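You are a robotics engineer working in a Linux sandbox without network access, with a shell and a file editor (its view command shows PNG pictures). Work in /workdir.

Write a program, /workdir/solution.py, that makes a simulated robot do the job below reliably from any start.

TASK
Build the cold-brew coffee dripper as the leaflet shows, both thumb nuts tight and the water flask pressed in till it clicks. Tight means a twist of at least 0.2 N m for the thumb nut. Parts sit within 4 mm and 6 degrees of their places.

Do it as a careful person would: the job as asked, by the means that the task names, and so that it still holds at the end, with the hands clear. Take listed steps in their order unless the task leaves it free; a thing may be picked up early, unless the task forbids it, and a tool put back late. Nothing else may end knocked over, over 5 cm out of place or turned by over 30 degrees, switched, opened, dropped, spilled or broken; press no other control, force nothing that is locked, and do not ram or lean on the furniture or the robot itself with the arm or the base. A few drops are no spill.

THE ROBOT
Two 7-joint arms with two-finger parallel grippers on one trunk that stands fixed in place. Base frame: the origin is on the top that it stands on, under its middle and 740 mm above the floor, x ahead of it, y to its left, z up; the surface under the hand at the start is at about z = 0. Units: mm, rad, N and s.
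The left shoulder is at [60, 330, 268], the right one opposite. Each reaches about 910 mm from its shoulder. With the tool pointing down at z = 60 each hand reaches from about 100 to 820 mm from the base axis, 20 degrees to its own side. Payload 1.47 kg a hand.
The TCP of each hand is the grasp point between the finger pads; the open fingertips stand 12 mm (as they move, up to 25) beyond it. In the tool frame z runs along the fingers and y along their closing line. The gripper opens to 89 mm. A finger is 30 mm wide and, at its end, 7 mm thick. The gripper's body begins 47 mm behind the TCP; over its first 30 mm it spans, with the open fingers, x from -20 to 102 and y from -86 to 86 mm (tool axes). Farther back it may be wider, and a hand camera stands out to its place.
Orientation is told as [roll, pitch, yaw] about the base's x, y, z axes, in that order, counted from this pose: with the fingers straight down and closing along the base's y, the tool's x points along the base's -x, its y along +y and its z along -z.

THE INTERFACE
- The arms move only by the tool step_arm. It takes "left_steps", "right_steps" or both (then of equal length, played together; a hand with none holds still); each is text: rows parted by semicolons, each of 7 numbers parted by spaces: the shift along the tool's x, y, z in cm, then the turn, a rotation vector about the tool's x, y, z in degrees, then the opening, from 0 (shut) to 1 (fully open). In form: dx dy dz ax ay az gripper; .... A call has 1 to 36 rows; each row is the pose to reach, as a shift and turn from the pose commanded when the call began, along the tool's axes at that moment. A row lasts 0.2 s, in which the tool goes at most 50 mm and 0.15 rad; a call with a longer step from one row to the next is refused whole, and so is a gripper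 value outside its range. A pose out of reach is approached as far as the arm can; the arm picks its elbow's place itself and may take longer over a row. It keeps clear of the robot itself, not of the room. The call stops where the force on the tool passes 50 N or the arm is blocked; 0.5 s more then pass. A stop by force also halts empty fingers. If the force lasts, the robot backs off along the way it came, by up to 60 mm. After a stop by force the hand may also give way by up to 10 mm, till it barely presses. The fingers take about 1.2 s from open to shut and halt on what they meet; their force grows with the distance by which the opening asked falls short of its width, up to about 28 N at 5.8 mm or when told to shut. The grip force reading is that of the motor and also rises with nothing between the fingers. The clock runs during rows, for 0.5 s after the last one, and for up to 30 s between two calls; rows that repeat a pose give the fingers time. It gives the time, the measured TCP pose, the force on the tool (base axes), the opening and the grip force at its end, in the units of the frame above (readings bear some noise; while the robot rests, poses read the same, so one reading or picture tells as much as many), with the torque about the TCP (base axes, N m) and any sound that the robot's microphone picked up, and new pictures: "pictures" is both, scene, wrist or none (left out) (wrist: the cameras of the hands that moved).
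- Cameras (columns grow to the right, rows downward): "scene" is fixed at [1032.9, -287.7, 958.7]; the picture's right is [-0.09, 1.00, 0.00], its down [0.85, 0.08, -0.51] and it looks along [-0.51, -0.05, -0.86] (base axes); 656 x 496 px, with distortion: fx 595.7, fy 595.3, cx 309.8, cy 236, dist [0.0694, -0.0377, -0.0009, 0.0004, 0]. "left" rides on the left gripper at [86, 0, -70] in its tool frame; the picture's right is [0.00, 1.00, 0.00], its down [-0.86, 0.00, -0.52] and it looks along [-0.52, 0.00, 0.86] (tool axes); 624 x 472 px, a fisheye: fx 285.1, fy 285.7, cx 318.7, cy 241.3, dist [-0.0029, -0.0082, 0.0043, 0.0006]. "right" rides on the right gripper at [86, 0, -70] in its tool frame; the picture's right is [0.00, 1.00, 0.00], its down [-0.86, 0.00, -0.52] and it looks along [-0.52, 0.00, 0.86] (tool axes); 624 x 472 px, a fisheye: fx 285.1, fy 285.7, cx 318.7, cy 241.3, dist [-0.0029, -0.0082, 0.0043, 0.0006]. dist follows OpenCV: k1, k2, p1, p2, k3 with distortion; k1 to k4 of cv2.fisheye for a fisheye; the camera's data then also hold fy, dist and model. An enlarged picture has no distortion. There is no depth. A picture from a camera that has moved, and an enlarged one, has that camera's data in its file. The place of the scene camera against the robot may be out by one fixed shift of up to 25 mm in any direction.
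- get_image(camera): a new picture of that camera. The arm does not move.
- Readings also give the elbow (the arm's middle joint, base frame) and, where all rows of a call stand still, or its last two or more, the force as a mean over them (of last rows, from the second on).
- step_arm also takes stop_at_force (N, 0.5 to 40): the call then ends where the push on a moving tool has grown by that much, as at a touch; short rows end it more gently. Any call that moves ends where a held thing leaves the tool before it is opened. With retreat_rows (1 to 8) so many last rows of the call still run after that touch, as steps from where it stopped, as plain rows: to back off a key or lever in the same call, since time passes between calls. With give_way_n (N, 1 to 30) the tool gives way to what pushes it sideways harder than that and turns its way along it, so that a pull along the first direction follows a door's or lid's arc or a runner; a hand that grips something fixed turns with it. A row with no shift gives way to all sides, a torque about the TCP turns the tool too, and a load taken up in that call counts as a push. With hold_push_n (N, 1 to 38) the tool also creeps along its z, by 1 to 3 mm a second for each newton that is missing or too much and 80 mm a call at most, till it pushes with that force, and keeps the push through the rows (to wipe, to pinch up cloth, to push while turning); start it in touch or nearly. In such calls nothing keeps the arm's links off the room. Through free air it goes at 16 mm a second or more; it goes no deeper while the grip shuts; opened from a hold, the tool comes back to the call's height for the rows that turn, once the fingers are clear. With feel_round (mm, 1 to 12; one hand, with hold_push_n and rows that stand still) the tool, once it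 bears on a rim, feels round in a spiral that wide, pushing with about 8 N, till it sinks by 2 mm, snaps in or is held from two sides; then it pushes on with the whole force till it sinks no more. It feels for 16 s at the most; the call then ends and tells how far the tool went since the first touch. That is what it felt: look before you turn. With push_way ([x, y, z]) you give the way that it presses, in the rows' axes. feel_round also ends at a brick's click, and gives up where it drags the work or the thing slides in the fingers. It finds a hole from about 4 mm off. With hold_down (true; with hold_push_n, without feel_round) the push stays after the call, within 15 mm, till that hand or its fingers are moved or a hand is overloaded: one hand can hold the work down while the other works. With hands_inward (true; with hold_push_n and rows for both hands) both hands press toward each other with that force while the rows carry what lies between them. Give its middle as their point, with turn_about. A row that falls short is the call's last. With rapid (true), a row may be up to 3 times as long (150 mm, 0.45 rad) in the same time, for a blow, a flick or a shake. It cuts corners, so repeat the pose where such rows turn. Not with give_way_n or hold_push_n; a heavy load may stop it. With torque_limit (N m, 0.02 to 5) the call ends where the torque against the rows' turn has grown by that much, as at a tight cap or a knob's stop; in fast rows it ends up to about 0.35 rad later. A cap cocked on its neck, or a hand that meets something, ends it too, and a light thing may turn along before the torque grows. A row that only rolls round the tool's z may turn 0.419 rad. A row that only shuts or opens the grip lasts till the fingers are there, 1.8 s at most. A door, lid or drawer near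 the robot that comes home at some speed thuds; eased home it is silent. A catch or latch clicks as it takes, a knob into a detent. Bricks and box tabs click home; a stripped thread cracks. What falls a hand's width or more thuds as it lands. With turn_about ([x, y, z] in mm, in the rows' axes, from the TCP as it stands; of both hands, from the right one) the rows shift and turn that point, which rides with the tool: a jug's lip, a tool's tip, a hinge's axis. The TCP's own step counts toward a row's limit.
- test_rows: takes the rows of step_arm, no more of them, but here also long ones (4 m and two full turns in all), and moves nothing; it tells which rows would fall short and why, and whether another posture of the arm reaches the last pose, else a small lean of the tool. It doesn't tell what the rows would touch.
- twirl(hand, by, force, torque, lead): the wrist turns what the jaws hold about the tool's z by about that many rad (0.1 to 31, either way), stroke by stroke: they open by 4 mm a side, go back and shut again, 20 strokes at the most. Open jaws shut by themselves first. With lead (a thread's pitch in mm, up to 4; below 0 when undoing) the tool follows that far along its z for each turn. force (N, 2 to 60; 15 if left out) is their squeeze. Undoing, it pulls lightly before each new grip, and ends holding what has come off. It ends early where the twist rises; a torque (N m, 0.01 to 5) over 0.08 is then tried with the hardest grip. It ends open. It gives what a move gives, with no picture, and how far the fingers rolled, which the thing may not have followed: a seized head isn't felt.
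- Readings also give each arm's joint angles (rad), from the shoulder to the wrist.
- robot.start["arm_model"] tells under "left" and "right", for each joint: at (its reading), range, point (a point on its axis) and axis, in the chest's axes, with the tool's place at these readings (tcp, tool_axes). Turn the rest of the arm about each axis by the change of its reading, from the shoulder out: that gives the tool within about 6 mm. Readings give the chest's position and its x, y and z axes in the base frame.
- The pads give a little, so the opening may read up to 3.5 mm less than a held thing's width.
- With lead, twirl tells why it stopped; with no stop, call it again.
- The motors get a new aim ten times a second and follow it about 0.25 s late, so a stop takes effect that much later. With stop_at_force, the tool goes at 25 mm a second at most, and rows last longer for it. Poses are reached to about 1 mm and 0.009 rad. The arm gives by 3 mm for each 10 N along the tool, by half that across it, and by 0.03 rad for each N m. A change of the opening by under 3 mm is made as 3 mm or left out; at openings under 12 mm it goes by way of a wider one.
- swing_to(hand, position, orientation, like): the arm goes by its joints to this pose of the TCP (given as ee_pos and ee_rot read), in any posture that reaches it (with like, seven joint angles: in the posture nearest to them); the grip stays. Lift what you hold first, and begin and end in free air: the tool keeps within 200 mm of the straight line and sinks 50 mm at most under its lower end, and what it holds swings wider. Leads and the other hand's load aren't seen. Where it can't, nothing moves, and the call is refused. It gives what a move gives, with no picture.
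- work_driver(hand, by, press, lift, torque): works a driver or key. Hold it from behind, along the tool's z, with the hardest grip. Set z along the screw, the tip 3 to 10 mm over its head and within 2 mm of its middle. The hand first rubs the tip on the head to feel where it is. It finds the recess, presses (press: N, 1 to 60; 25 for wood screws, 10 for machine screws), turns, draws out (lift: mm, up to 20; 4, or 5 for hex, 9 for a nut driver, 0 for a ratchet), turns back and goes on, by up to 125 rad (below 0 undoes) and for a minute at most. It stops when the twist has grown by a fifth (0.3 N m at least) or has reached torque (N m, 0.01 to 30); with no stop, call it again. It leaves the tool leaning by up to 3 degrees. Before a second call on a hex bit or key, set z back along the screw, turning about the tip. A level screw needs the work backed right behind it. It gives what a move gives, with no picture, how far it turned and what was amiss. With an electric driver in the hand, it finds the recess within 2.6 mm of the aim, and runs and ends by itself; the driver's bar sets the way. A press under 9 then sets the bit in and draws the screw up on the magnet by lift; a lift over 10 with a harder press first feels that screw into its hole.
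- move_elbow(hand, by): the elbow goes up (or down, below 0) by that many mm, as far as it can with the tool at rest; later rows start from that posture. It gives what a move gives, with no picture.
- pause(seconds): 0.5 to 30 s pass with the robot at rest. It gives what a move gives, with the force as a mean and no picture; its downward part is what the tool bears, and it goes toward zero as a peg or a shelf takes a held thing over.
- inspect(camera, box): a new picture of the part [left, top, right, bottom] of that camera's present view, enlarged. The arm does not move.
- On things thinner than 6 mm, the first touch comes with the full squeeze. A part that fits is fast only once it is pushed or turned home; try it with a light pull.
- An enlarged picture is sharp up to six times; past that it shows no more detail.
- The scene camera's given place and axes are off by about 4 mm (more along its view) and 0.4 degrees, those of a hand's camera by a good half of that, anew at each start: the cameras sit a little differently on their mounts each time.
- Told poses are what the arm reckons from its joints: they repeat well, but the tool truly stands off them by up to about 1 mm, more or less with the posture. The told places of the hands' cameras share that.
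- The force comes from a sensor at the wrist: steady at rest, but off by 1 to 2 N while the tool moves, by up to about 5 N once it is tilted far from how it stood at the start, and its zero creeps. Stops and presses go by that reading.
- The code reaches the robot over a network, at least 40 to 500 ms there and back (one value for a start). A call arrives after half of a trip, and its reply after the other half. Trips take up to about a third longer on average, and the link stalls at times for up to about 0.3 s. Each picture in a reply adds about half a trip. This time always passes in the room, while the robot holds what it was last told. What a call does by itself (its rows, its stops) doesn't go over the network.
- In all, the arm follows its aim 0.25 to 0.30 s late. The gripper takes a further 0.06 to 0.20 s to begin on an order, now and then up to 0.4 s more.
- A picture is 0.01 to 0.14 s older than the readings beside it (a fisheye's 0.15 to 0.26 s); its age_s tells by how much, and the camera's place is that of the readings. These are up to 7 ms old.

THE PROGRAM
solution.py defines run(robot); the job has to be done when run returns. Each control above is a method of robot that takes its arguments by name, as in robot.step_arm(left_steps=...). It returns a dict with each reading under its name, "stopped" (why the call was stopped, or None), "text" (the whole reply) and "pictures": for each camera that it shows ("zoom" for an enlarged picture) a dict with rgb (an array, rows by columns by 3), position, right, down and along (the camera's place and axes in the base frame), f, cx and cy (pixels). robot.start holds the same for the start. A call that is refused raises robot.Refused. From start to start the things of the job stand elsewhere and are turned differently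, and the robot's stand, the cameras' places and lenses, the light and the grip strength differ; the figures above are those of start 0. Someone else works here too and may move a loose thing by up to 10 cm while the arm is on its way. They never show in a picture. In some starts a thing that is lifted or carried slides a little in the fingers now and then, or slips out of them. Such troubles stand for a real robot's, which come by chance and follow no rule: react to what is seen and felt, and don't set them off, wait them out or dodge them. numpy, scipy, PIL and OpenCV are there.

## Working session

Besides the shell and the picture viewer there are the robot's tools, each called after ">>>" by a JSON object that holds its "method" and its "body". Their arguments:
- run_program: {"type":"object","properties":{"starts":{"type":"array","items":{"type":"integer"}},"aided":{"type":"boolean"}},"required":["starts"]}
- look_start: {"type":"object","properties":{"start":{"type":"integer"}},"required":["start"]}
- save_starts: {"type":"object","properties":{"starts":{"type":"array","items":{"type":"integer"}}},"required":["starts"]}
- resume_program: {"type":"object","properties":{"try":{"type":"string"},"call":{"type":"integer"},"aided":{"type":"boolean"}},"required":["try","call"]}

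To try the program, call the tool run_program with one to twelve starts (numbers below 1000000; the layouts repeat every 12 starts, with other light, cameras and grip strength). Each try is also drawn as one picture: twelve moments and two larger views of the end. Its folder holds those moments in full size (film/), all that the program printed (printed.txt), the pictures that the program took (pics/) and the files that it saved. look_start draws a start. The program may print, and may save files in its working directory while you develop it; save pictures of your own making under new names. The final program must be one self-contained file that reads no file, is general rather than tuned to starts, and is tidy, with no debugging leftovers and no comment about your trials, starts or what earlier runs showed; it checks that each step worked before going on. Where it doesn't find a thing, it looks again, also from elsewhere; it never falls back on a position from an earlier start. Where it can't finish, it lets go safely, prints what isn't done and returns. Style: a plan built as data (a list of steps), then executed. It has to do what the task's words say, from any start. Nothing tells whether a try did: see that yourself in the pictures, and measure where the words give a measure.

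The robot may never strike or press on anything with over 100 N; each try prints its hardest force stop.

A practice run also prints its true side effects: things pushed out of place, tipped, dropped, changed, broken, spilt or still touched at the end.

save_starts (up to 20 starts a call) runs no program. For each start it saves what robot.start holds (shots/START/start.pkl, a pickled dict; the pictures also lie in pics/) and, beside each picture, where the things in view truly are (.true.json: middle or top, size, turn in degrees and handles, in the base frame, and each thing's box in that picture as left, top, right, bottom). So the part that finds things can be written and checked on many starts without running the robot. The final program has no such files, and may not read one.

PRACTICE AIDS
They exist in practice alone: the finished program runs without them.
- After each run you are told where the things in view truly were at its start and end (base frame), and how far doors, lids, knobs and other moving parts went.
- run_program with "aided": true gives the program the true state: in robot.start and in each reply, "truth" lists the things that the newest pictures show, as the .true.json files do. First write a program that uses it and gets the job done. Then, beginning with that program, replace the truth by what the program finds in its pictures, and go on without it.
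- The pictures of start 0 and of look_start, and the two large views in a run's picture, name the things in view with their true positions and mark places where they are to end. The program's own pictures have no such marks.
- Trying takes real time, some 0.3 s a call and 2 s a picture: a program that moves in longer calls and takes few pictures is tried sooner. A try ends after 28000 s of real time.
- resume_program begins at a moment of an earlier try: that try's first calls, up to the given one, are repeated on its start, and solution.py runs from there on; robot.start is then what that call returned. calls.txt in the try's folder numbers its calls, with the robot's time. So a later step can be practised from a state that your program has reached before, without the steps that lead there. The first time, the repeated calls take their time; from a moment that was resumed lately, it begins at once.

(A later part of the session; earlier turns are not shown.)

```bash
cd /workdir && cat src/00_head.py src/10_geometry.py src/20_parts.py
```

```text
"""Builds the cold-brew coffee dripper of the leaflet."""

import contextlib
import copy
import functools
import itertools
from dataclasses import dataclass, field

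import cv2
import numpy as np
from scipy import ndimage
from scipy.sparse import csgraph
from scipy.spatial.transform import Rotation

# ---------------------------------------------------------------- geometry

X, Y, Z = np.eye(3)


def unit(v):
    v = np.asarray(v, float)
    return v / (np.linalg.norm(v, axis=-1, keepdims=True) + 1e-12)


def spin(axis, angle):
    """Rotation matrices about a coordinate axis (0, 1, 2), for any shape of angles in rad."""
    angle = np.asarray(angle, float)
    i, j = (axis + 1) % 3, (axis + 2) % 3
    m = np.zeros(angle.shape + (3, 3))
    m[..., axis, axis] = 1
    m[..., i, i] = m[..., j, j] = np.cos(angle)
    m[..., j, i] = np.sin(angle)
    m[..., i, j] = -np.sin(angle)
    return m


def turn(vector):
    return Rotation.from_rotvec(vector).as_matrix()


def turn_vector(matrix):
    return Rotation.from_matrix(matrix).as_rotvec()


def turn_onto(a, b):
    """The smallest rotation that takes direction a to direction b."""
    axis = np.cross(a, b)
    if np.linalg.norm(axis) < 1e-9:
        axis = np.cross(a, X if abs(a[0]) < 0.9 else Y)
    return turn(unit(axis) * angle_between(a, b))


def angle_between(a, b):
    return np.arccos(np.clip(np.sum(unit(a) * unit(b), -1), -1, 1))


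def wrap(angle):
    return (angle + np.pi) % (2 * np.pi) - np.pi


def heading(angle, rise=0.0):
    return np.array([np.cos(angle) * np.cos(rise), np.sin(angle) * np.cos(rise), np.sin(rise)])


def frame(position=(0, 0, 0), axes=None):
    pose = np.eye(4)
    pose[:3, 3] = position
    if axes is not None:
        pose[:3, :3] = axes
    return pose


def inverse(pose):
    return frame(-pose[:3, 3] @ pose[:3, :3], pose[:3, :3].T)


def shifted(pose, by):
    return frame(pose[:3, 3] + by, pose[:3, :3])


def to_world(pose, points):
    return np.asarray(points, float) @ pose[:3, :3].T + pose[:3, 3]


def carried(poses, points):
    """The same points, carried along by each of several poses."""
    poses = np.asarray(poses)
    return points @ poses[..., :3, :3].swapaxes(-1, -2) + poses[..., None, :3, 3]


def to_local(pose, points):
    return (np.asarray(points, float) - pose[:3, 3]) @ pose[:3, :3]


def blend(a, b, share):
    rotation = turn(share * turn_vector(b[:3, :3] @ a[:3, :3].T))
    return frame(a[:3, 3] + share * (b[:3, 3] - a[:3, 3]), rotation @ a[:3, :3])


def apart(a, b):
    """Distance (mm) and angle (rad) between two poses."""
    return np.linalg.norm(a[:3, 3] - b[:3, 3]), np.linalg.norm(turn_vector(a[:3, :3].T @ b[:3, :3]))


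# ---------------------------------------------------------------- solids


class Region:
    """Signed distance to a plane region that is given as an outline followed by its holes."""

    def __init__(self, loops):
        self.low = loops[0].min(0) - 6
        extent = loops[0].max(0) + 6 - self.low
        self.cell = max(0.1, np.sqrt(extent.prod()) / 600)
        mask = np.zeros(np.ceil(extent / self.cell).astype(int)[::-1] + 1, np.uint8)
        for k, loop in enumerate(loops):
            corners = np.round((loop - self.low) / self.cell * 16).astype(np.int32)
            cv2.fillPoly(mask, [corners], int(k == 0), shift=4)
        outside = cv2.distanceTransform(1 - mask, cv2.DIST_L2, cv2.DIST_MASK_PRECISE)
        inside = cv2.distanceTransform(mask, cv2.DIST_L2, cv2.DIST_MASK_PRECISE)
        self.field = (outside - np.maximum(inside - 1, 0)) * self.cell

    def __call__(self, u, v):
        u, v = (u - self.low[0]) / self.cell, (v - self.low[1]) / self.cell
        cu, cv = np.clip(u, 0, self.field.shape[1] - 1), np.clip(v, 0, self.field.shape[0] - 1)
        near = self.field[(cv + 0.5).astype(int), (cu + 0.5).astype(int)]
        beyond = np.hypot(u - cu, v - cv) * self.cell
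        return np.where(beyond > 0, np.hypot(near - 6, beyond + 6), near)


def spaced(low, high, spacing):
    return np.linspace(low, high, int(np.ceil(np.max(np.abs(high - low)) / spacing)) + 1)


def along_lines(starts, ends, spacing):
    """Evenly spaced points, with their tangents, on straight segments."""
    lengths = np.linalg.norm(ends - starts, axis=1)
    marks = np.concatenate([[0], np.cumsum(lengths)])
    at = np.arange(spacing / 2, marks[-1], spacing)
    index = np.searchsorted(marks, at, side="right") - 1
    tangents = unit(ends - starts)[index]
    return starts[index] + tangents * (at - marks[index])[:, None], tangents


class Slab:
    """A plane region drawn out along z."""

    def __init__(self, loops, bottom, top):
        self.loops, self.bottom, self.top = [np.array(loop, float) for loop in loops], bottom, top
        self.region = Region(self.loops)
        self.box = np.array([[*self.loops[0].min(0), bottom], [*self.loops[0].max(0), top]])

    def distance(self, p):
        flat = self.region(p[..., 0], p[..., 1])
        rise = np.maximum(self.bottom - p[..., 2], p[..., 2] - self.top)
        return np.minimum(np.maximum(flat, rise), 0) + np.hypot(np.maximum(flat, 0), np.maximum(rise, 0))

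    def edges(self, eye, spacing):
        starts, ends = [], []
        for loop in self.loops:
            low, high = (np.insert(loop, 2, z, axis=1) for z in (self.bottom, self.top))
            side = np.roll(low, -1, 0) - low
            sharp = angle_between(side, np.roll(side, 1, 0)) > 0.7
            starts += [low, high, low[sharp]]
            ends += [np.roll(low, -1, 0), np.roll(high, -1, 0), high[sharp]]
        return along_lines(np.vstack(starts), np.vstack(ends), spacing)

    def skin(self, spacing):
        flat = np.vstack([along_lines(loop, np.roll(loop, -1, 0), spacing)[0] for loop in self.loops])
        return np.vstack([np.insert(flat, 2, z, axis=1) for z in spaced(self.bottom, self.top, spacing)])


class Lathe:
    """A profile of (radius, z) corners turned about z."""

    def __init__(self, profile, centre=(0, 0), plain=()):
        self.profile, self.centre = np.array(profile, float), np.array([*centre, 0.0])
        self.rims = np.array([p for k, p in enumerate(self.profile) if p[0] > 0 and k not in plain])
        mirrored = self.profile.copy()
        mirrored[mirrored[:, 0] == 0, 0] = -30
        self.region = Region([mirrored])
        radius, z = self.profile[:, 0].max(), self.profile[:, 1]
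        self.box = self.centre + [[-radius, -radius, z.min()], [radius, radius, z.max()]]

    def distance(self, p):
        return self.region(np.hypot(p[..., 0] - self.centre[0], p[..., 1] - self.centre[1]), p[..., 2])

    def edges(self, eye, spacing):
        points, tangents = [], []
        for radius, z in self.rims:
            a = np.linspace(0, 2 * np.pi, max(8, int(2 * np.pi * radius / spacing)), endpoint=False)
            points.append(np.stack([radius * np.cos(a), radius * np.sin(a), np.full_like(a, z)], 1))
            tangents.append(np.stack([-np.sin(a), np.cos(a), 0 * a], 1))
        eye = eye - self.centre
        for (r0, z0), (r1, z1) in zip(self.profile, self.profile[1:]):
            if z1 - z0 < 0.6 * spacing:
                continue
            cosine = (r0 + (eye[2] - z0) * (r1 - r0) / (z1 - z0)) / (np.hypot(eye[0], eye[1]) + 1e-9)
            if abs(cosine) < 1:
                rays = np.array([heading(np.arctan2(eye[1], eye[0]) + s * np.arccos(cosine)) for s in (1, -1)])
                outline = along_lines(rays * r0 + Z * z0, rays * r1 + Z * z1, spacing)
                points.append(outline[0])
                tangents.append(outline[1])
        return np.vstack(points) + self.centre, np.vstack(tangents)

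    def skin(self, spacing):
        rows = np.vstack([self.rims, along_lines(self.profile[:-1], self.profile[1:], spacing)[0]])
        points = [r * heading(a) + z * Z for r, z in rows for a in spaced(0, 2 * np.pi, spacing / max(r, 1))[1:]]
        return np.array(points) + self.centre


class Taper:
    """A block between two level rectangles, each given as (z, least x, most x, least y, most y)."""

    def __init__(self, one, other):
        self.low, self.high = np.array(sorted([one, other]), float)
        both = np.array([self.low, self.high])
        self.box = np.array([both[:, [1, 3, 0]].min(0), both[:, [2, 4, 0]].max(0)])
        self.slant = 1 / np.hypot(1, (self.high - self.low)[1:] / (self.high - self.low)[0])

    def distance(self, p):
        share = np.clip((p[..., 2] - self.low[0]) / (self.high[0] - self.low[0]), 0, 1)[..., None]
        sides = (p[..., [0, 0, 1, 1]] - self.low[1:] - share * (self.high - self.low)[1:]) * self.slant
        gaps = np.stack([np.maximum(-sides[..., 0], sides[..., 1]), np.maximum(-sides[..., 2], sides[..., 3]),
                         np.maximum(self.low[0] - p[..., 2], p[..., 2] - self.high[0])])
        return np.minimum(gaps.max(0), 0) + np.linalg.norm(np.maximum(gaps, 0), axis=0)

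    def edges(self, eye, spacing):
        low, high = (np.array([[r[1], r[3], r[0]], [r[2], r[3], r[0]], [r[2], r[4], r[0]], [r[1], r[4], r[0]]])
                     for r in (self.low, self.high))
        return along_lines(np.vstack([low, high, low]),
                           np.vstack([np.roll(low, 1, 0), np.roll(high, 1, 0), high]), spacing)

    def skin(self, spacing):
        levels, points = spaced(self.low, self.high, spacing), []
        for k, (z, x0, x1, y0, y1) in enumerate(levels):
            points += [(x, y, z) for x in spaced(x0, x1, spacing) for y in spaced(y0, y1, spacing)
                       if k in (0, len(levels) - 1) or x in (x0, x1) or y in (y0, y1)]
        return np.array(points)


class Balls:
    """A cluster of balls."""

    def __init__(self, middles, radii):
        self.middles, self.radii = middles, radii
        self.box = np.array([(middles - radii[:, None]).min(0), (middles + radii[:, None]).max(0)])

    def distance(self, p):
        return np.min(np.linalg.norm(p[..., None, :] - self.middles, axis=-1) - self.radii, -1)


class Ground:
    """All that lies under z = 0."""

    box = np.array([[-2e3, -2e3, -1e3], [2e3, 2e3, 0]])

    def distance(self, p):
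        return p[..., 2]


class Shape:
    """A union of solids."""

    def __init__(self, *solids):
        self.solids = solids
        self.box = np.array([np.min([s.box[0] for s in solids], 0), np.max([s.box[1] for s in solids], 0)])
        self.middle = self.box.mean(0)
        self.corners = np.array(list(itertools.product(*self.box.T)))
        self.reach = np.linalg.norm(self.box[1] - self.middle)

    def distance(self, points):
        return np.min([s.distance(points) for s in self.solids], 0)

    @functools.cache
    def skin(self, spacing):
        return np.vstack([s.skin(spacing) for s in self.solids])

    def centroid(self):
        return self.skin(self.reach / 20).mean(0)

    def edges(self, eye, spacing):
        """Creases and outlines seen from eye, as points and tangents."""
        points, tangents = (np.vstack(a) for a in zip(*[s.edges(eye, spacing) for s in self.solids]))
        seen = ~self.hides(points, eye)
        return points[seen], tangents[seen]

    def hides(self, points, eye, margin=-0.3):
        """Which of the points this shape covers from eye."""
        rays = unit(eye - points)
        with np.errstate(divide="ignore", invalid="ignore"):
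            cuts = (self.box[:, None] + np.array([-1, 1])[:, None, None] * max(margin, 0) - points) / rays
        at = np.maximum(np.nanmax(cuts.min(0), 1), 0.5)
        end = np.minimum(np.nanmin(cuts.max(0), 1), np.linalg.norm(eye - points, axis=1))
        covered = np.zeros(len(points), bool)
        live = np.flatnonzero(at < end)
        for step in range(60):
            if not len(live):
                break
            gap = self.distance(points[live] + rays[live] * at[live, None]) - margin
            covered[live[gap < 0]] = True
            at[live] += np.maximum(gap, 0.6 + 0.12 * step)
            live = live[(gap >= 0) & (at[live] < end[live])]
        return covered


def circle(radius, x=0.0, start=0.0, end=360.0, y=0.0):
    a = np.radians(np.linspace(start, end, max(4, int(abs(end - start) / 5)), endpoint=end - start < 360))
    return np.stack([x + radius * np.cos(a), y + radius * np.sin(a)], 1)


def rectangle(length, width, x=0.0, y=0.0, corner=0.0):
    signs = [(1, 1), (-1, 1), (-1, -1), (1, -1)]
    middles = [(x + s * (length / 2 - corner), y + t * (width / 2 - corner)) for s, t in signs]
    if not corner:
        return np.array(middles)
    return np.vstack([circle(corner, mx, 90 * k, 90 * k + 90, my) for k, (mx, my) in enumerate(middles)])


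def shelf_outline(length, width, corner, boss):
    bar = rectangle(length, width, corner=corner)
    meet = np.degrees(np.arcsin(width / 2 / boss))
    quarter = len(bar) // 4
    return np.vstack([bar[:quarter], circle(boss, 0, meet, 180 - meet), bar[quarter:3 * quarter],
                      circle(boss, 0, 180 + meet, 360 - meet), bar[3 * quarter:]])


# ---------------------------------------------------------------- the kit (mm; z is up in the finished dripper)


@dataclass(eq=False)
class Kind:
    name: str
    shape: Shape
    colour: str = ""
    folds: int = 0          # equal turns about z; 0 for a round part
    grip: tuple = ()        # lowest z, highest z and width of the stretch that the pads take
    leans: tuple = (0, -15, 15, -30, 30, -45, 45, -60, 60, -75, -90, 90, -135, 135)    # degrees from the tool to -z
    play: tuple = ((0.4, 0.4, 0.3), (0.003, 0.003, 0.004))     # how far (mm, rad) it may stand off its place
    stands: bool = True     # whether it stays upright on a flat top


def turned(profile, plain=()):
    return Shape(Lathe(profile, plain=plain))


def block(length, width, x, y, bottom, top):
    return Slab([rectangle(length, width, x, y)], bottom, top)


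def ring(inner, outer, bottom, top, centre=(0, 0)):
    return Lathe([(inner, bottom), (outer, bottom), (outer, top), (inner, top)], centre)


SPAN = 75.1
BOARD_TOP = 11.0
SOCKETS = [rectangle(16.8, 16.8, x) for x in (SPAN, -SPAN)]

PLINTH = Kind("plinth", Shape(Slab([rectangle(210, 110, corner=12.5), *SOCKETS], 2, 34), ring(30.15, 34, 34, 38.1)),
              "walnut", 2, play=(1e-3, 1e-5))
POST = Kind("post", Shape(block(16, 16, 0, 0, 0, 122), block(12, 12, 0, 0, 122, 222),
                          Lathe([(0, 222), (3.7, 222), (3.7, 245), (2.7, 246), (0, 246)], plain=(1, 2))),
            "beech", 4, (62, 121, 16), (-45, -55, -65, -90, 75, 90), (0.3, (0.006, 0.006, 0.02)), False)
WIDE_SHELF = Kind("wide shelf", Shape(Slab([shelf_outline(190, 34, 8.5, 37), circle(23.3),
                                            rectangle(13, 13, SPAN), rectangle(13, 13, -SPAN)], 0.3, 10)),
                  "walnut", 2, (0, 10, 74), (0,))
NARROW_SHELF = Kind("narrow shelf", Shape(Slab([shelf_outline(190, 34, 8.5, 27), circle(13.4),
                                                circle(4.5, SPAN), circle(4.5, -SPAN)], 0.3, 10)),
                    "walnut", 2, (0, 10, 54), (0,))
CARAFE = Kind("carafe", turned([(0, 0), (27, 0), (29, 2), (29, 51), (22, 69), (24, 77), (24, 79), (22, 79),
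                                (20, 69), (27, 51), (27, 4), (0, 4)], plain=(1, 3, 4, 5, 7, 8, 9, 10)),
              "green", 0, (3, 51, 58))
GLASS = Kind("grounds glass", turned([(0, 0), (21.3, 0), (22.5, 1.4), (22.5, 22), (27.5, 22), (27.5, 70), (25, 70),
                                      (25, 45.1), (0, 45.1)], plain=(1,)),
             "coffee", 0, (22, 70, 55))
SIEVE = Kind("sieve", turned([(0, 0), (22.9, 0), (22.9, 2.7), (22.1, 3.1), (3, 3.1), (3, 24), (8, 24), (8, 39),
                              (7, 40), (0, 40)], plain=(2,)),
             "steel", 0, (24, 39, 16))
NUT = Kind("thumb nut", turned([(4.25, 0), (9, 0), (9, 4), (13.6, 4), (13.6, 16), (4.25, 16)]),
           "brass", 0, (4, 16, 27), (0, -20, 20, -40, 40, -62, 62, -90, 90, -118, 118, 180))
VALVE = Kind("valve", turned([(0, 0), (1.4, 0), (3, 9), (12.7, 9), (12.7, 28), (20.75, 28), (20.75, 46), (16.3, 46),
                              (15.4, 45), (15.4, 32), (0, 32)], plain=(2, 9)),
             "brass", 0, (28, 46, 41.5), stands=False)
FLASK = Kind("flask", turned([(0, 0), (14.2, 0), (15, 0.8), (15, 16.7), (29, 27.8), (29, 85), (26.5, 85), (26.5, 30),
                              (0, 30)], plain=(1, 7)),
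             "blue", 0, (28, 85, 58))
LID = Kind("lid", turned([(0, 0), (25.8, 0), (25.8, 7), (29, 7), (29, 12), (28, 13), (7.9, 13), (10, 28), (8, 30),
                          (0, 30)], plain=(1, 2, 5)),
           "walnut", 0, (15, 29, 20))

TALL_HOLDER, LOW_HOLDER = (300, -110), (300, -25)
TABLE = Kind("table", Shape(Ground()))
BOARD = Kind("parts board", Shape(block(740, 340, 0, 0, 0, BOARD_TOP)), "grey", 2)
FIXTURES = Kind("rails and holders",
                Shape(block(10, 115, -100, -92.5, BOARD_TOP, 19), block(10, 115, 60, -92.5, BOARD_TOP, 21),
                      block(180, 10, -255, 95, BOARD_TOP, 19), block(180, 10, -255, -15, BOARD_TOP, 19),
                      ring(13.4, 19, BOARD_TOP, 39, TALL_HOLDER), ring(15.8, 22, BOARD_TOP, 23, LOW_HOLDER)),
                "", 1)
LEAFLET = Kind("leaflet", Shape(Taper((0, -210, 210, -99, -93), (267, -210, 210, 37, 43)),
                                Taper((0, -210, 210, -97, 97), (6, -210, 210, -97, 97))), "paper", 1)
SHEETS = {BOARD: ((-370, -170, BOARD_TOP), (740, 0, 0), (0, 340, 0)),     # a corner and the sides of the big face
          LEAFLET: ((-210, -99, 0), (420, 0, 0), (0, 136, 267))}
MAST = Kind("mast", Shape(Lathe([(0, 0), (52, 0), (52, 55), (42, 75), (30, 100), (0, 100)]),
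                          block(190, 56, -12, 0, 100, 130), Taper((130, -22, 20, -18, 18), (900, -140, 20, -18, 18))))
STAND = Kind("arm base", turned([(0, 0), (63, 0), (63, 12), (46, 12), (46, 320), (0, 320)]))

FENCE = Kind("room that the cameras don't search", Shape(*(Taper((0, -900, 1200, *ys), (900, -900, 1200, *ys))
                                                           for ys in ((-1500, -790), (790, 1500)))))
HAZE = Kind("room that unseen things may take",
            Shape(Slab([rectangle(2400, 2400), circle(250, 60, y=330), circle(250, 60, y=-330)], 0, 290)))
CROWD = Kind("room that unseen parts may take", Shape(block(1000, 620, 0, 0, 0, 90)))


@dataclass(eq=False)
class Body:
    kind: Kind
    pose: np.ndarray
    home: np.ndarray = None     # its pose on the plinth, once it is part of the dripper

    @property
    def shape(self):
        return self.kind.shape

    @property
    def middle(self):
        return to_world(self.pose, self.shape.middle)

    @property
    def tilt(self):
        return angle_between(self.pose[:3, 2], Z)


def gaps(points, bodies, limit=28.0):
    """Distances from points to the nearest of the bodies; limit where that is farther."""
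    flat = points.reshape(-1, 3)
    least = np.full(len(flat), float(limit))
    low, high = flat.min(0), flat.max(0)
    for body in bodies:
        corners = to_world(body.pose, body.shape.corners)
        start, end = corners.min(0) - limit, corners.max(0) + limit
        if np.all(start < high) and np.all(end > low):
            near = np.flatnonzero(np.all((flat > start) & (flat < end), 1))
            least[near] = np.minimum(least[near], body.shape.distance(to_local(body.pose, flat[near])))
    return least.reshape(points.shape[:-1])
```

```bash
cd /workdir && cat src/30_vision.py src/33_finding.py
```

```text
# ---------------------------------------------------------------- pictures

TONES = np.log(np.arange(256, dtype=np.float32) + 20)
EDGE_SLOPE = 0.02       # change of tone per pixel at which an edge begins to count
EDGE_SWELL = 0.15       # how far (mm) all of a part's outline may seem moved outwards or inwards


def told_pose(picture):
    axes = np.array([picture["right"], picture["down"], picture["along"]]).T
    return frame(picture["position"], Rotation.from_matrix(axes).as_matrix())


class View:
    """A picture with the pose of its camera (axes: right, down, along).

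    Blinds are (shape, pose, margin) of what stood in the way; grey is the tone of the parts board in this camera.
    """

    def __init__(self, picture, camera, blinds=(), grey=None):
        self.rgb, self.camera, self.blinds, self.grey = picture["rgb"], camera, list(blinds), grey
        self.focal = np.array([picture["f"], picture.get("fy", picture["f"])])
        self.centre = np.array([picture["cx"], picture["cy"]])
        self.model, self.dist = picture.get("model"), picture.get("dist")

    @property
    def eye(self):
        return self.camera[:3, 3]

    def project(self, points):
        p = to_local(self.camera, points)
        off, depth = np.hypot(p[..., 0], p[..., 1]) + 1e-9, np.maximum(p[..., 2], 1e-3)
        if self.model == "fisheye":
            angle = np.arctan2(off, p[..., 2])
            scale = angle * np.polyval([*self.dist[::-1], 1], np.minimum(angle, 1.4) ** 2) / off
        elif self.model:
            scale = np.polyval([self.dist[1], self.dist[0], 1], np.minimum(off / depth, 1) ** 2) / depth
        else:
            scale = 1 / depth
        return p[..., :2] * scale[..., None] * self.focal + self.centre

    def contains(self, pixels, border=3):
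        size = np.array(self.rgb.shape[1::-1])
        inside = np.all((pixels > border) & (pixels < size - 1 - border), -1)
        if self.model == "fisheye":
            inside &= np.linalg.norm(pixels - self.centre, axis=-1) < 300 - border
        return inside

    def shows(self, points, others=()):
        """Which points lie in the picture, covered neither by the hand nor by other bodies."""
        seen = self.contains(self.project(points))
        for shape, pose, margin in [*self.blinds, *others]:
            if seen.any():
                seen[seen] = ~shape.hides(to_local(pose, points[seen]), to_local(pose, self.eye), margin)
        return seen

    def sample(self, image, pixels):
        flat = np.clip(pixels, -9, 9999).reshape(-1, 2).astype(np.float32)
        rows = np.resize(flat, (len(flat) // 1000 + 1, 1000, 2))
        values = cv2.remap(image, rows, None, cv2.INTER_LINEAR, borderMode=cv2.BORDER_REPLICATE)
        return values.reshape(-1, *image.shape[2:])[:len(flat)].reshape(pixels.shape[:-1] + image.shape[2:])

    def smooth(self, sigma):
        return cv2.GaussianBlur(cv2.LUT(self.rgb, TONES), (0, 0), sigma)

    def cover(self, bodies):
        """A map of the pixels that the hulls of some bodies take."""
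        mask = np.zeros(self.rgb.shape[:2], np.uint8)
        for body in bodies:
            pixels = self.project(to_world(body.pose, body.shape.skin(body.shape.reach / 8)))
            cv2.fillConvexPoly(mask, cv2.convexHull(np.clip(pixels, -2e3, 2e3).astype(np.int32)), 1)
        return cv2.dilate(mask, np.ones((5, 5)))

    def match_edges(self, points, tangents, reach):
        """Looks for an edge across each model edge, within reach (mm).

        Gives the direction in space in which each point would have to move, how far (mm),
        the size of a pixel there (mm) and how distinct the edge is (0 to 1).
        """
        rays = unit(points - self.eye)
        normals = unit(np.cross(tangents, rays))
        pixels = self.project(points)
        ahead = unit(self.project(points + 0.1 * tangents) - pixels)
        across = np.stack([-ahead[:, 1], ahead[:, 0]], 1)
        gain = np.sum((self.project(points + 0.1 * normals) - pixels) * across, 1) / 0.1
        gain = np.where(np.abs(gain) < 1e-3, 1e-3, gain)
        span = max(2.5, reach * np.median(np.abs(gain)))
        stride = max(0.5, span / 14)
        steps = np.arange(-np.ceil(span / stride) - 3, np.ceil(span / stride) + 4) * stride
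        image = self.smooth(0.8 if stride < 1 else 1.4 if stride < 2 else 2.4)
        grid = pixels[:, None] + steps[None, :, None] * across[:, None]
        strips = [self.sample(image, grid + k * max(1.5, stride) * ahead[:, None]) for k in (-2, -1, 0, 1, 2)]
        slopes = np.diff(np.mean(strips, 0), axis=1)
        slopes = np.linalg.norm(slopes[:, 1:] + slopes[:, :-1], axis=2) / (2 * stride) * max(1, stride)
        inner, offsets = slopes[:, 1:-1], steps[2:-2]
        peak = (inner >= slopes[:, :-2]) & (inner > slopes[:, 2:])
        distinct = inner ** 2 / (inner ** 2 + EDGE_SLOPE ** 2)
        best = np.argmax(peak * distinct * inner ** 0.25 * np.exp(-(offsets / span) ** 2), 1)
        row = np.arange(len(points))
        left, mid, right = (slopes[row, best + k] for k in range(3))
        found = offsets[best] + stride * np.clip((left - right) / (2 * (left + right - 2 * mid) - 1e-9), -0.5, 0.5)
        usable = peak[row, best] & (np.abs(np.sum(tangents * rays, 1)) < 0.97)
        return normals, found / gain, 1 / np.abs(gain), distinct[row, best] * usable


def visible_edges(shape, pose, view, others, spacing):
    points, tangents = shape.edges(to_local(pose, view.eye), spacing)
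    seen = view.shows(to_world(pose, points), others)
    return points[seen], tangents[seen]


def as_blinds(bodies):
    return [(body.shape, body.pose, 1.0) for body in bodies]


class Belief:
    """A pose to be fitted, and how far (mm, rad) it may be off along and about the axes of a pivot frame.

    A belief may ride on another one, which then stands for a motion of the room.
    """

    def __init__(self, pose, shift, twist, pivot=None, rides_on=None):
        self.pivot, self.rides_on = np.eye(4) if pivot is None else pivot, rides_on
        self.prior = self.centre = pose @ self.pivot
        self.stiffness = np.concatenate([np.broadcast_to(shift, 3), np.broadcast_to(twist, 3)]) ** -2.0

    @property
    def pose(self):
        own = self.centre @ inverse(self.pivot)
        return self.rides_on.pose @ own if self.rides_on else own

    @property
    def departure(self):
        change = inverse(self.prior) @ self.centre
        return np.concatenate([change[:3, 3], turn_vector(change[:3, :3])])

    def nudge(self, step):
        self.centre = self.centre @ frame(step[:3], turn(step[3:]))

    def sway(self, points, normals):
        return sway(self.pose @ self.pivot, points, normals)


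def sway(pose, points, normals):
    """How far points move along their normals as a frame shifts along and turns about its axes."""
    normals = normals @ pose[:3, :3]
    return np.hstack([normals, np.cross(to_local(pose, points), normals)])


def fit(items, views, others, reaches, slack=(), correction=None):
    """Moves the beliefs of (shape, belief) items till their edges lie on those of the views.

    Gives the share of their edges that agree. Slack is how far (mm) each view's camera may be off, and
    correction a belief about the mount that they share; the views are then corrected too.
    """
    plain = [view.camera for view in views]
    slips = [Belief(np.eye(4), play, 1e-4) for play in slack]
    beliefs = [*(belief for _, belief in items), *(belief.rides_on for _, belief in items), correction, *slips]
    beliefs = [belief for belief in dict.fromkeys(beliefs) if belief]
    stiffness = np.concatenate([*(belief.stiffness for belief in beliefs), np.full(len(items), EDGE_SWELL ** -2)])
    for reach in reaches:
        rows = []
        for (i, (shape, belief)), (k, view) in itertools.product(enumerate(items), enumerate(views)):
            pose, cover = belief.pose, [*others, *((s, b.pose, 0.5) for s, b in items if b is not belief)]
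            edges, tangents = visible_edges(shape, pose, view, cover, np.clip(shape.reach / 60, 1.2, 5))
            if len(edges) < 8:
                continue
            points = to_world(pose, edges)
            normals, offsets, pixel, distinct = view.match_edges(points, tangents @ pose[:3, :3].T, reach)
            sways = {b: b.sway(points, normals) for b in (belief, belief.rides_on) if b}
            sways.update({b: -sway(view.camera, points, normals) for b in (correction, *slips[k:k + 1])})
            swell = shape.distance(edges + normals @ pose[:3, :3]) - shape.distance(edges - normals @ pose[:3, :3])
            jacobian = np.hstack([*(sways.get(b, np.zeros((len(points), 6))) for b in beliefs),
                                  np.outer(np.clip(swell, -1, 1), np.arange(len(items)) == i)])
            trust = distinct * min(1, 150 / len(points)) / (0.1 ** 2 + (0.7 * pixel) ** 2)
            rows.append((jacobian, offsets, pixel, distinct, trust))
        if not rows:
            return 0.0
        jacobian, offsets, pixel, distinct, trust = (np.concatenate(column) for column in zip(*rows))
        pull = stiffness * np.concatenate([*(belief.departure for belief in beliefs), np.zeros(len(items))])
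        step = np.zeros(len(stiffness))
        for k in range(8):
            scale = np.maximum(np.hypot(0.5 * pixel, 0.12), reach / 2 * 0.8 ** k)
            weights = trust / (1 + ((offsets - jacobian @ step) / scale) ** 2) ** 2
            step = np.linalg.solve(jacobian.T @ (jacobian * weights[:, None]) + np.diag(stiffness),
                                   jacobian.T @ (weights * offsets) - pull)
        for belief, part in zip(beliefs, step[:-len(items)].reshape(-1, 6)):
            belief.nudge(part)
        for view, camera, slip in zip(views, plain, slips):
            view.camera = camera @ (correction.pose if correction else np.eye(4)) @ slip.pose
    return np.sum(distinct * (np.abs(offsets - jacobian @ step) < np.hypot(0.8 * pixel, 0.3))) / (len(pixel) + 10)


def best_fit(items_with, views, others, plays):
    """Fits items with more and more play (mm) till they agree well; gives the best agreement, and their poses."""
    best = None
    for play in plays:
        items = items_with(play)
        wide = [reach for reach in (2.5 * play, 1.8 * play, 1.2 * play, 0.7 * play) if reach > 3]
        agreement = fit(items, [copy.copy(view) for view in views] if len(views) > 1 else views, others,
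                        (*wide, 3, 2, 1.2, 0.8, 0.5), [0.3] * len(views) if len(views) > 1 else ())
        if not best or agreement > best[0] + 0.04:
            best = agreement, [belief.pose for _, belief in items]
            LOG.keep(items, play)  #DEV
        if agreement > 0.8:
            break
    LOG.fit(views, best[0])  #DEV
    return best


# ---------------------------------------------------------------- finding things

USUAL_GREY = np.array([0.155, -0.02, 4.45])     # warmth, redness and brightness of the parts board
COLOURS = {                                     # their ranges against the board's, and how softly these end
    "grey": [((-0.09, 0.09), (-0.08, 0.08), (-0.8, 0.5))],
    "paper": [((-0.08, 0.16), (-0.08, 0.1), (0.1, 2))],
    "beech": [((0.32, 0.62), (-0.07, 0.06), (-0.7, 2))],
    "walnut": [((0.26, 0.9), (0.075, 1), (-3, 0))],
    "brass": [((0.56, 9), (-9, 0.02), (-3, 2)), ((0.05, 9), (-9, -0.03), (0.55, 2))],
    "green": [((-0.12, 0.42), (-0.3, -0.04), (-0.6, 0.3))],
    "blue": [((-9, -0.09), (-1, 0.03), (-1, 0.4)), ((-9, 0.1), (-0.06, -0.015), (-0.8, -0.25))],
    "coffee": [((0.03, 0.4), (0.03, 0.4), (-1.5, -0.5))],
    "steel": [((-0.15, 0.1), (-0.05, 0.08), (0, 2))],
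}
COLOUR_SOFTNESS = (0.02, 0.012, 0.05)


def tones(view, sigma):
    """Warmth, redness and brightness of each pixel."""
    logs = np.log(np.maximum(np.exp(view.smooth(sigma)) - 16, 1))
    return logs @ np.float32([[0.55, 0.83, 1 / 3], [0.28, -1.38, 1 / 3], [-0.83, 0.55, 1 / 3]])


def colour_map(view, colour):
    """How well each pixel has a colour, from 0 to 1."""
    tone = tones(view, 0.8 if view.model else 1.4) - np.float32(view.grey)
    likeness = np.max([np.prod([np.clip(0.5 + np.minimum(tone[..., k] - low, high - tone[..., k]) / (2 * soft), 0, 1)
                                for k, ((low, high), soft) in enumerate(zip(box, COLOUR_SOFTNESS))], 0)
                       for box in COLOURS[colour]], 0)
    if colour == "steel":
        scale = view.focal[0] / np.linalg.norm(view.eye - [*view.eye[:2] / 2, 0])
        around = cv2.medianBlur(np.clip(tone[..., 2] * 100 + 128, 0, 255).astype(np.uint8), int(25 * scale) * 2 + 1)
        likeness *= np.clip((tone[..., 2] * 100 + 128 - around - 5) / 6, 0, 1)
        likeness = cv2.morphologyEx(likeness, cv2.MORPH_CLOSE, np.ones((int(4 * scale) + 1,) * 2))
    return likeness.astype(np.float32)


def sharpness(view, points):
    """How much a view tells about places: it falls with the size of a pixel there."""
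    return 1 / (0.8 + np.linalg.norm(points - view.eye, axis=-1) / view.focal[0]) ** 2


class Poll:
    """A grid of places over the table, and where they show in the views."""

    def __init__(self, views, area, reach, known, step=7.0, heights=(10, 25, 42, 60)):
        self.step, self.heights = step, heights
        lines = [np.arange(-half, half + 1, step) for half in reach]
        self.places = to_world(area, np.stack(np.meshgrid(*lines, heights, indexing="ij"), -1))
        self.ballots = []
        for view in views:
            seen = view.shows(self.places.reshape(-1, 3), as_blinds(known)).reshape(self.places.shape[:-1])
            self.ballots.append((view, view.project(self.places[seen]), seen, sharpness(view, self.places[seen])))

    def votes(self, colour, alike=()):
        """The weight of the views that show a colour at each place, and of all that show no alike body there."""
        votes, voters = np.zeros((2, *self.places.shape[:-1]))
        for view, pixels, seen, weights in self.ballots:
            weights = weights * (1 - view.sample(view.cover(alike), pixels))
            votes[seen] += weights * view.sample(colour_map(view, colour), pixels)
            voters[seen] += weights
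        return votes, voters

    def sheet(self, kind, corner, along, across):
        """The merit and the pose of the best match of a thing's big face, which is given by a corner and two sides."""
        votes, voters = self.votes(kind.colour)
        votes = (2 * votes - 0.8 * voters) / (voters + 0.05)
        u, v = np.meshgrid(*(np.arange(-45, length + 45, 7) / length for length in map(np.linalg.norm, (along, across))))
        points = corner + u.reshape(-1, 1) * along + v.reshape(-1, 1) * across
        inside = (np.maximum(np.abs(u - 0.5), np.abs(v - 0.5)) < 0.5).ravel()
        weights = np.where(inside, 1 / inside.sum(), -0.6 / (~inside).sum()) * (points[:, 2] > 0)
        levels = np.argmin(np.abs(points[:, 2:] - self.heights), 1)
        half, best = int((kind.shape.reach + 70) / self.step), (-np.inf, None)
        for axes in spin(2, np.radians(np.arange(0, 360 / kind.folds, 3))):
            cells = np.round(points @ axes[:2].T / self.step).astype(int) + half
            stencil = np.zeros((2 * half + 1, 2 * half + 1, len(self.heights)))
            np.add.at(stencil, (*cells.T, levels), weights)
            merits = sum(cv2.filter2D(votes[..., k], -1, stencil[..., k], borderType=cv2.BORDER_CONSTANT)
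                         for k in set(levels))
            if merits.max() > best[0]:
                best = merits.max(), frame(self.places[..., 0, :].reshape(-1, 3)[np.argmax(merits)] * [1, 1, 0], axes)
        return best

    def spots(self, kind, known, count):
        """The places with most of a kind's colour that no known body accounts for."""
        votes, voters = self.votes(kind.colour, [body for body in known if body.kind.colour in (kind.colour, "paper")])
        votes = (votes / (voters + 0.15)) ** 2
        size = np.sort(kind.shape.box[1] - kind.shape.box[0])[1] / self.step
        taken = gaps(self.places, [body for body in known if body.kind.colour != "grey"], 9) < 7
        near, far = (ndimage.gaussian_filter(votes * ~taken, (size * s, size * s, 0)) for s in (0.3, 1.0))
        votes = near - 0.8 * far
        peaks = votes == ndimage.maximum_filter(votes, (int(size) + 3, int(size) + 3, 7))
        order = np.argsort(-votes[peaks])[:count]
        return [place for place, vote in zip(self.places[peaks][order], votes[peaks][order])
                if vote > 0.12 * votes.max()]


class Patch:
    """The edges, sorted by direction, and the colour that a view shows on a plane that faces it."""

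    def __init__(self, view, kind, middle, cell, known):
        along = unit(middle - view.eye)
        self.camera = frame(view.eye, turn_onto(Z, along))
        self.zoom = np.linalg.norm(middle - view.eye) / cell
        self.half = int(kind.shape.reach * 1.25 / cell) + 16
        steps = np.arange(-self.half, self.half + 1) * cell
        plane = middle + steps[:, None, None] * self.camera[:3, 1] + steps[:, None] * self.camera[:3, 0]
        pixels = view.project(plane)
        density = view.focal[0] / self.zoom
        tone = view.sample(view.smooth(max(0.7, round(density) / 2)), pixels)
        front = (view.eye + (plane - view.eye) * (1 - min(kind.shape.reach, 40) / cell / self.zoom)).reshape(-1, 3)
        seen = view.shows(front, as_blinds(known)).reshape(plane.shape[:-1])
        down, right = np.gradient(tone, axis=(0, 1))
        slopes = np.array([np.linalg.norm(right * np.cos(a) + down * np.sin(a), axis=2)
                           for a in np.arange(8) * np.pi / 8])
        least = 1.2 * EDGE_SLOPE * min(density, 1.3)
        edges = slopes ** 2 / (slopes ** 2 + least ** 2) * (slopes / (slopes.max(0) + 1e-6)) ** 4
        edges = ndimage.gaussian_filter(edges, (0, 0.7, 0.7))
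        self.edges = ((edges - 0.8 * ndimage.gaussian_filter(edges, (0, 4, 4))) * seen).ravel()
        self.colour = np.where(seen, view.sample(colour_map(view, kind.colour), pixels), 0.4).ravel()
        self.weight = sharpness(view, middle) * seen[self.half // 2:-self.half // 2, self.half // 2:-self.half // 2].mean()

    def cells(self, points):
        p = to_local(self.camera, points)
        return p[:, :2] / np.maximum(p[:, 2:], 1) * self.zoom

    def index(self, cells, limit):
        cells = np.clip(np.round(cells), -limit, limit).astype(int)
        return cells[:, 1] * (2 * self.half + 1) + cells[:, 0]

    def scores(self, kind, pose, shifts):
        """How well a part at pose, moved by each of the shifts, matches."""
        eye = unit(to_local(pose, self.camera[:3, 3]) - kind.shape.centroid)
        bearing = np.arctan2(eye[1], eye[0])
        if not kind.folds:
            pose, bearing = pose @ frame(axes=spin(2, bearing)), 0
        grain = 0.2 if kind.folds else 0.07
        points, tangents, skin = sketch(kind, round(bearing / grain) * grain, round(np.arcsin(eye[2]) / grain) * grain)
        middle = to_world(pose, kind.shape.centroid)
        moves = self.index(self.cells(middle + shifts), 14)[:, None] + len(self.colour) // 2
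        cells = self.cells(to_world(pose, points))
        run = self.cells(to_world(pose, points + tangents)) - cells
        bins = np.round(np.arctan2(run[:, 0], -run[:, 1]) / np.pi * 8).astype(int) % 8
        edges = self.edges[moves + self.index(cells, self.half - 14) + bins * len(self.colour)].mean(1)
        colour = self.colour[moves + self.index(self.cells(to_world(pose, skin)), self.half - 14)].mean(1)
        return self.weight * (edges + 0.3 * colour)


@functools.cache
def sketch(kind, bearing, rise):
    """A few of a kind's edges as seen from one direction, and a few points within it."""
    shape = kind.shape
    points, tangents = shape.edges(shape.centroid + heading(bearing, rise) * (250 + 3 * shape.reach), shape.reach / 20)
    some = np.linspace(0, len(points) - 1, 100).astype(int)
    skin = shape.skin(shape.reach / 8)
    skin = skin[np.random.default_rng(0).integers(len(skin), size=50)]
    return points[some], tangents[some], skin + 0.1 * (shape.centroid - skin)


@functools.cache
def attitudes(kind):
    """The ways in which a thing may be turned where it lies."""
    if not kind.folds:
        k = np.arange(300)
        return np.array([turn_onto(Z, heading(a, b)) for a, b in zip(k * 2.39996, np.arcsin(1 - k / 149.5))])
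    pitches = np.radians([90, 78, 102, 66, 114] if kind is POST else [0])
    yaws = np.radians(np.arange(0, 180 if kind.folds == 2 else 360, 4))
    return np.array([spin(2, yaw) @ spin(1, pitch) for yaw in yaws for pitch in pitches])


def best_views(views, middle, known, count):
    """The sharpest views of a place that see it from unlike sides."""
    views = [view for view in views if view.shows(middle[None] + [0, 0, 15], as_blinds(known))[0]]
    merits = np.array([sharpness(view, middle) for view in views])
    chosen = []
    while len(chosen) < min(count, len(views)):
        chosen.append(views[np.argmax(merits)])
        merits *= [min(1, angle_between(view.eye - middle, chosen[-1].eye - middle) / 0.7) for view in views]
    return chosen


def guesses(kind, views, middle, known, count):
    """The unlike poses near a place at which a kind matches the views best."""
    step, turns = max(2.5, kind.shape.reach / 25), attitudes(kind)
    steps = np.arange(-4, 5) * step
    shifts = np.array(list(itertools.product(steps, steps, steps[1:-1] if kind.grip else [0])))
    for _ in range(5):
        patches = [Patch(view, kind, middle, step / 2, known) for view in views]
        poses = [frame(middle - axes @ kind.shape.centroid, axes) for axes in turns]
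        scores = np.array([sum(patch.scores(kind, pose, shifts) for patch in patches) for pose in poses])
        shift = shifts[np.argmax(scores.max(0))]
        if np.abs(shift).max() < 3.5 * step:
            break
        middle = middle + shift
    merits, found = scores.max(1), []
    for _ in range(count):
        best = np.argmax(merits)
        found.append(shifted(poses[best], shifts[np.argmax(scores[best])]))
        axis = 0 if kind.folds in (1, 2) else 2
        merits[angle_between(turns[:, :, axis], turns[best, :, axis]) < 0.45] = -np.inf
    return found


def colour_share(kind, pose, views, known):
    """How much of a part has its colour in the views."""
    skin = to_world(pose, sketch(kind, 0, 0)[2])
    samples = [view.sample(colour_map(view, kind.colour), view.project(skin[view.shows(skin, as_blinds(known))]))
               for view in views]
    return np.concatenate([[0], *samples]).mean()


def flipped(kind, pose):
    """The pose of a part that is turned end for end about its widest stretch."""
    return pose @ frame(Z * sum(kind.grip[:2]), spin(0, np.pi))


def unrest(kind, pose, known):
    """What speaks against a pose at which a part floats, or sinks into something."""
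    return 0.04 * max(0, abs(gaps(to_world(pose, kind.shape.skin(kind.shape.reach / 8)), known).min()) - 1.5)


def recognise(kind, views, middle, known):
    """The merit and the pose of the best match of a kind near a place."""
    standing = [body for body in known if body.kind not in (BOARD, TABLE)]
    if not kind.grip:
        middle = np.array([*middle[:2], kind.shape.centroid[2] + BOARD_TOP])
    views, size = best_views(views, middle, standing, 4), max(1, kind.shape.reach / 60)

    def refined(pose):
        belief = Belief(pose, (10, 10, 10 if kind.grip else 1), (0.2 if kind.grip else 0.003,) * 2 + (0.2,),
                        frame(kind.shape.middle))
        agreement = fit([(kind.shape, belief)], views, as_blinds(standing), (4 * size, 2.5 * size, 1.5 * size, 1.5))
        return (agreement + 0.4 * colour_share(kind, belief.pose, views, standing)
                - (unrest(kind, belief.pose, known) if kind.grip else 0), belief.pose)

    if not views:
        return 0.0, None
    best = max(map(refined, guesses(kind, views, middle, standing, 1 if kind.folds else 3)), key=merit_of)
    return best if kind.folds else max(best, refined(flipped(kind, best[1])), key=merit_of)


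def merit_of(find):
    return find[0]
```

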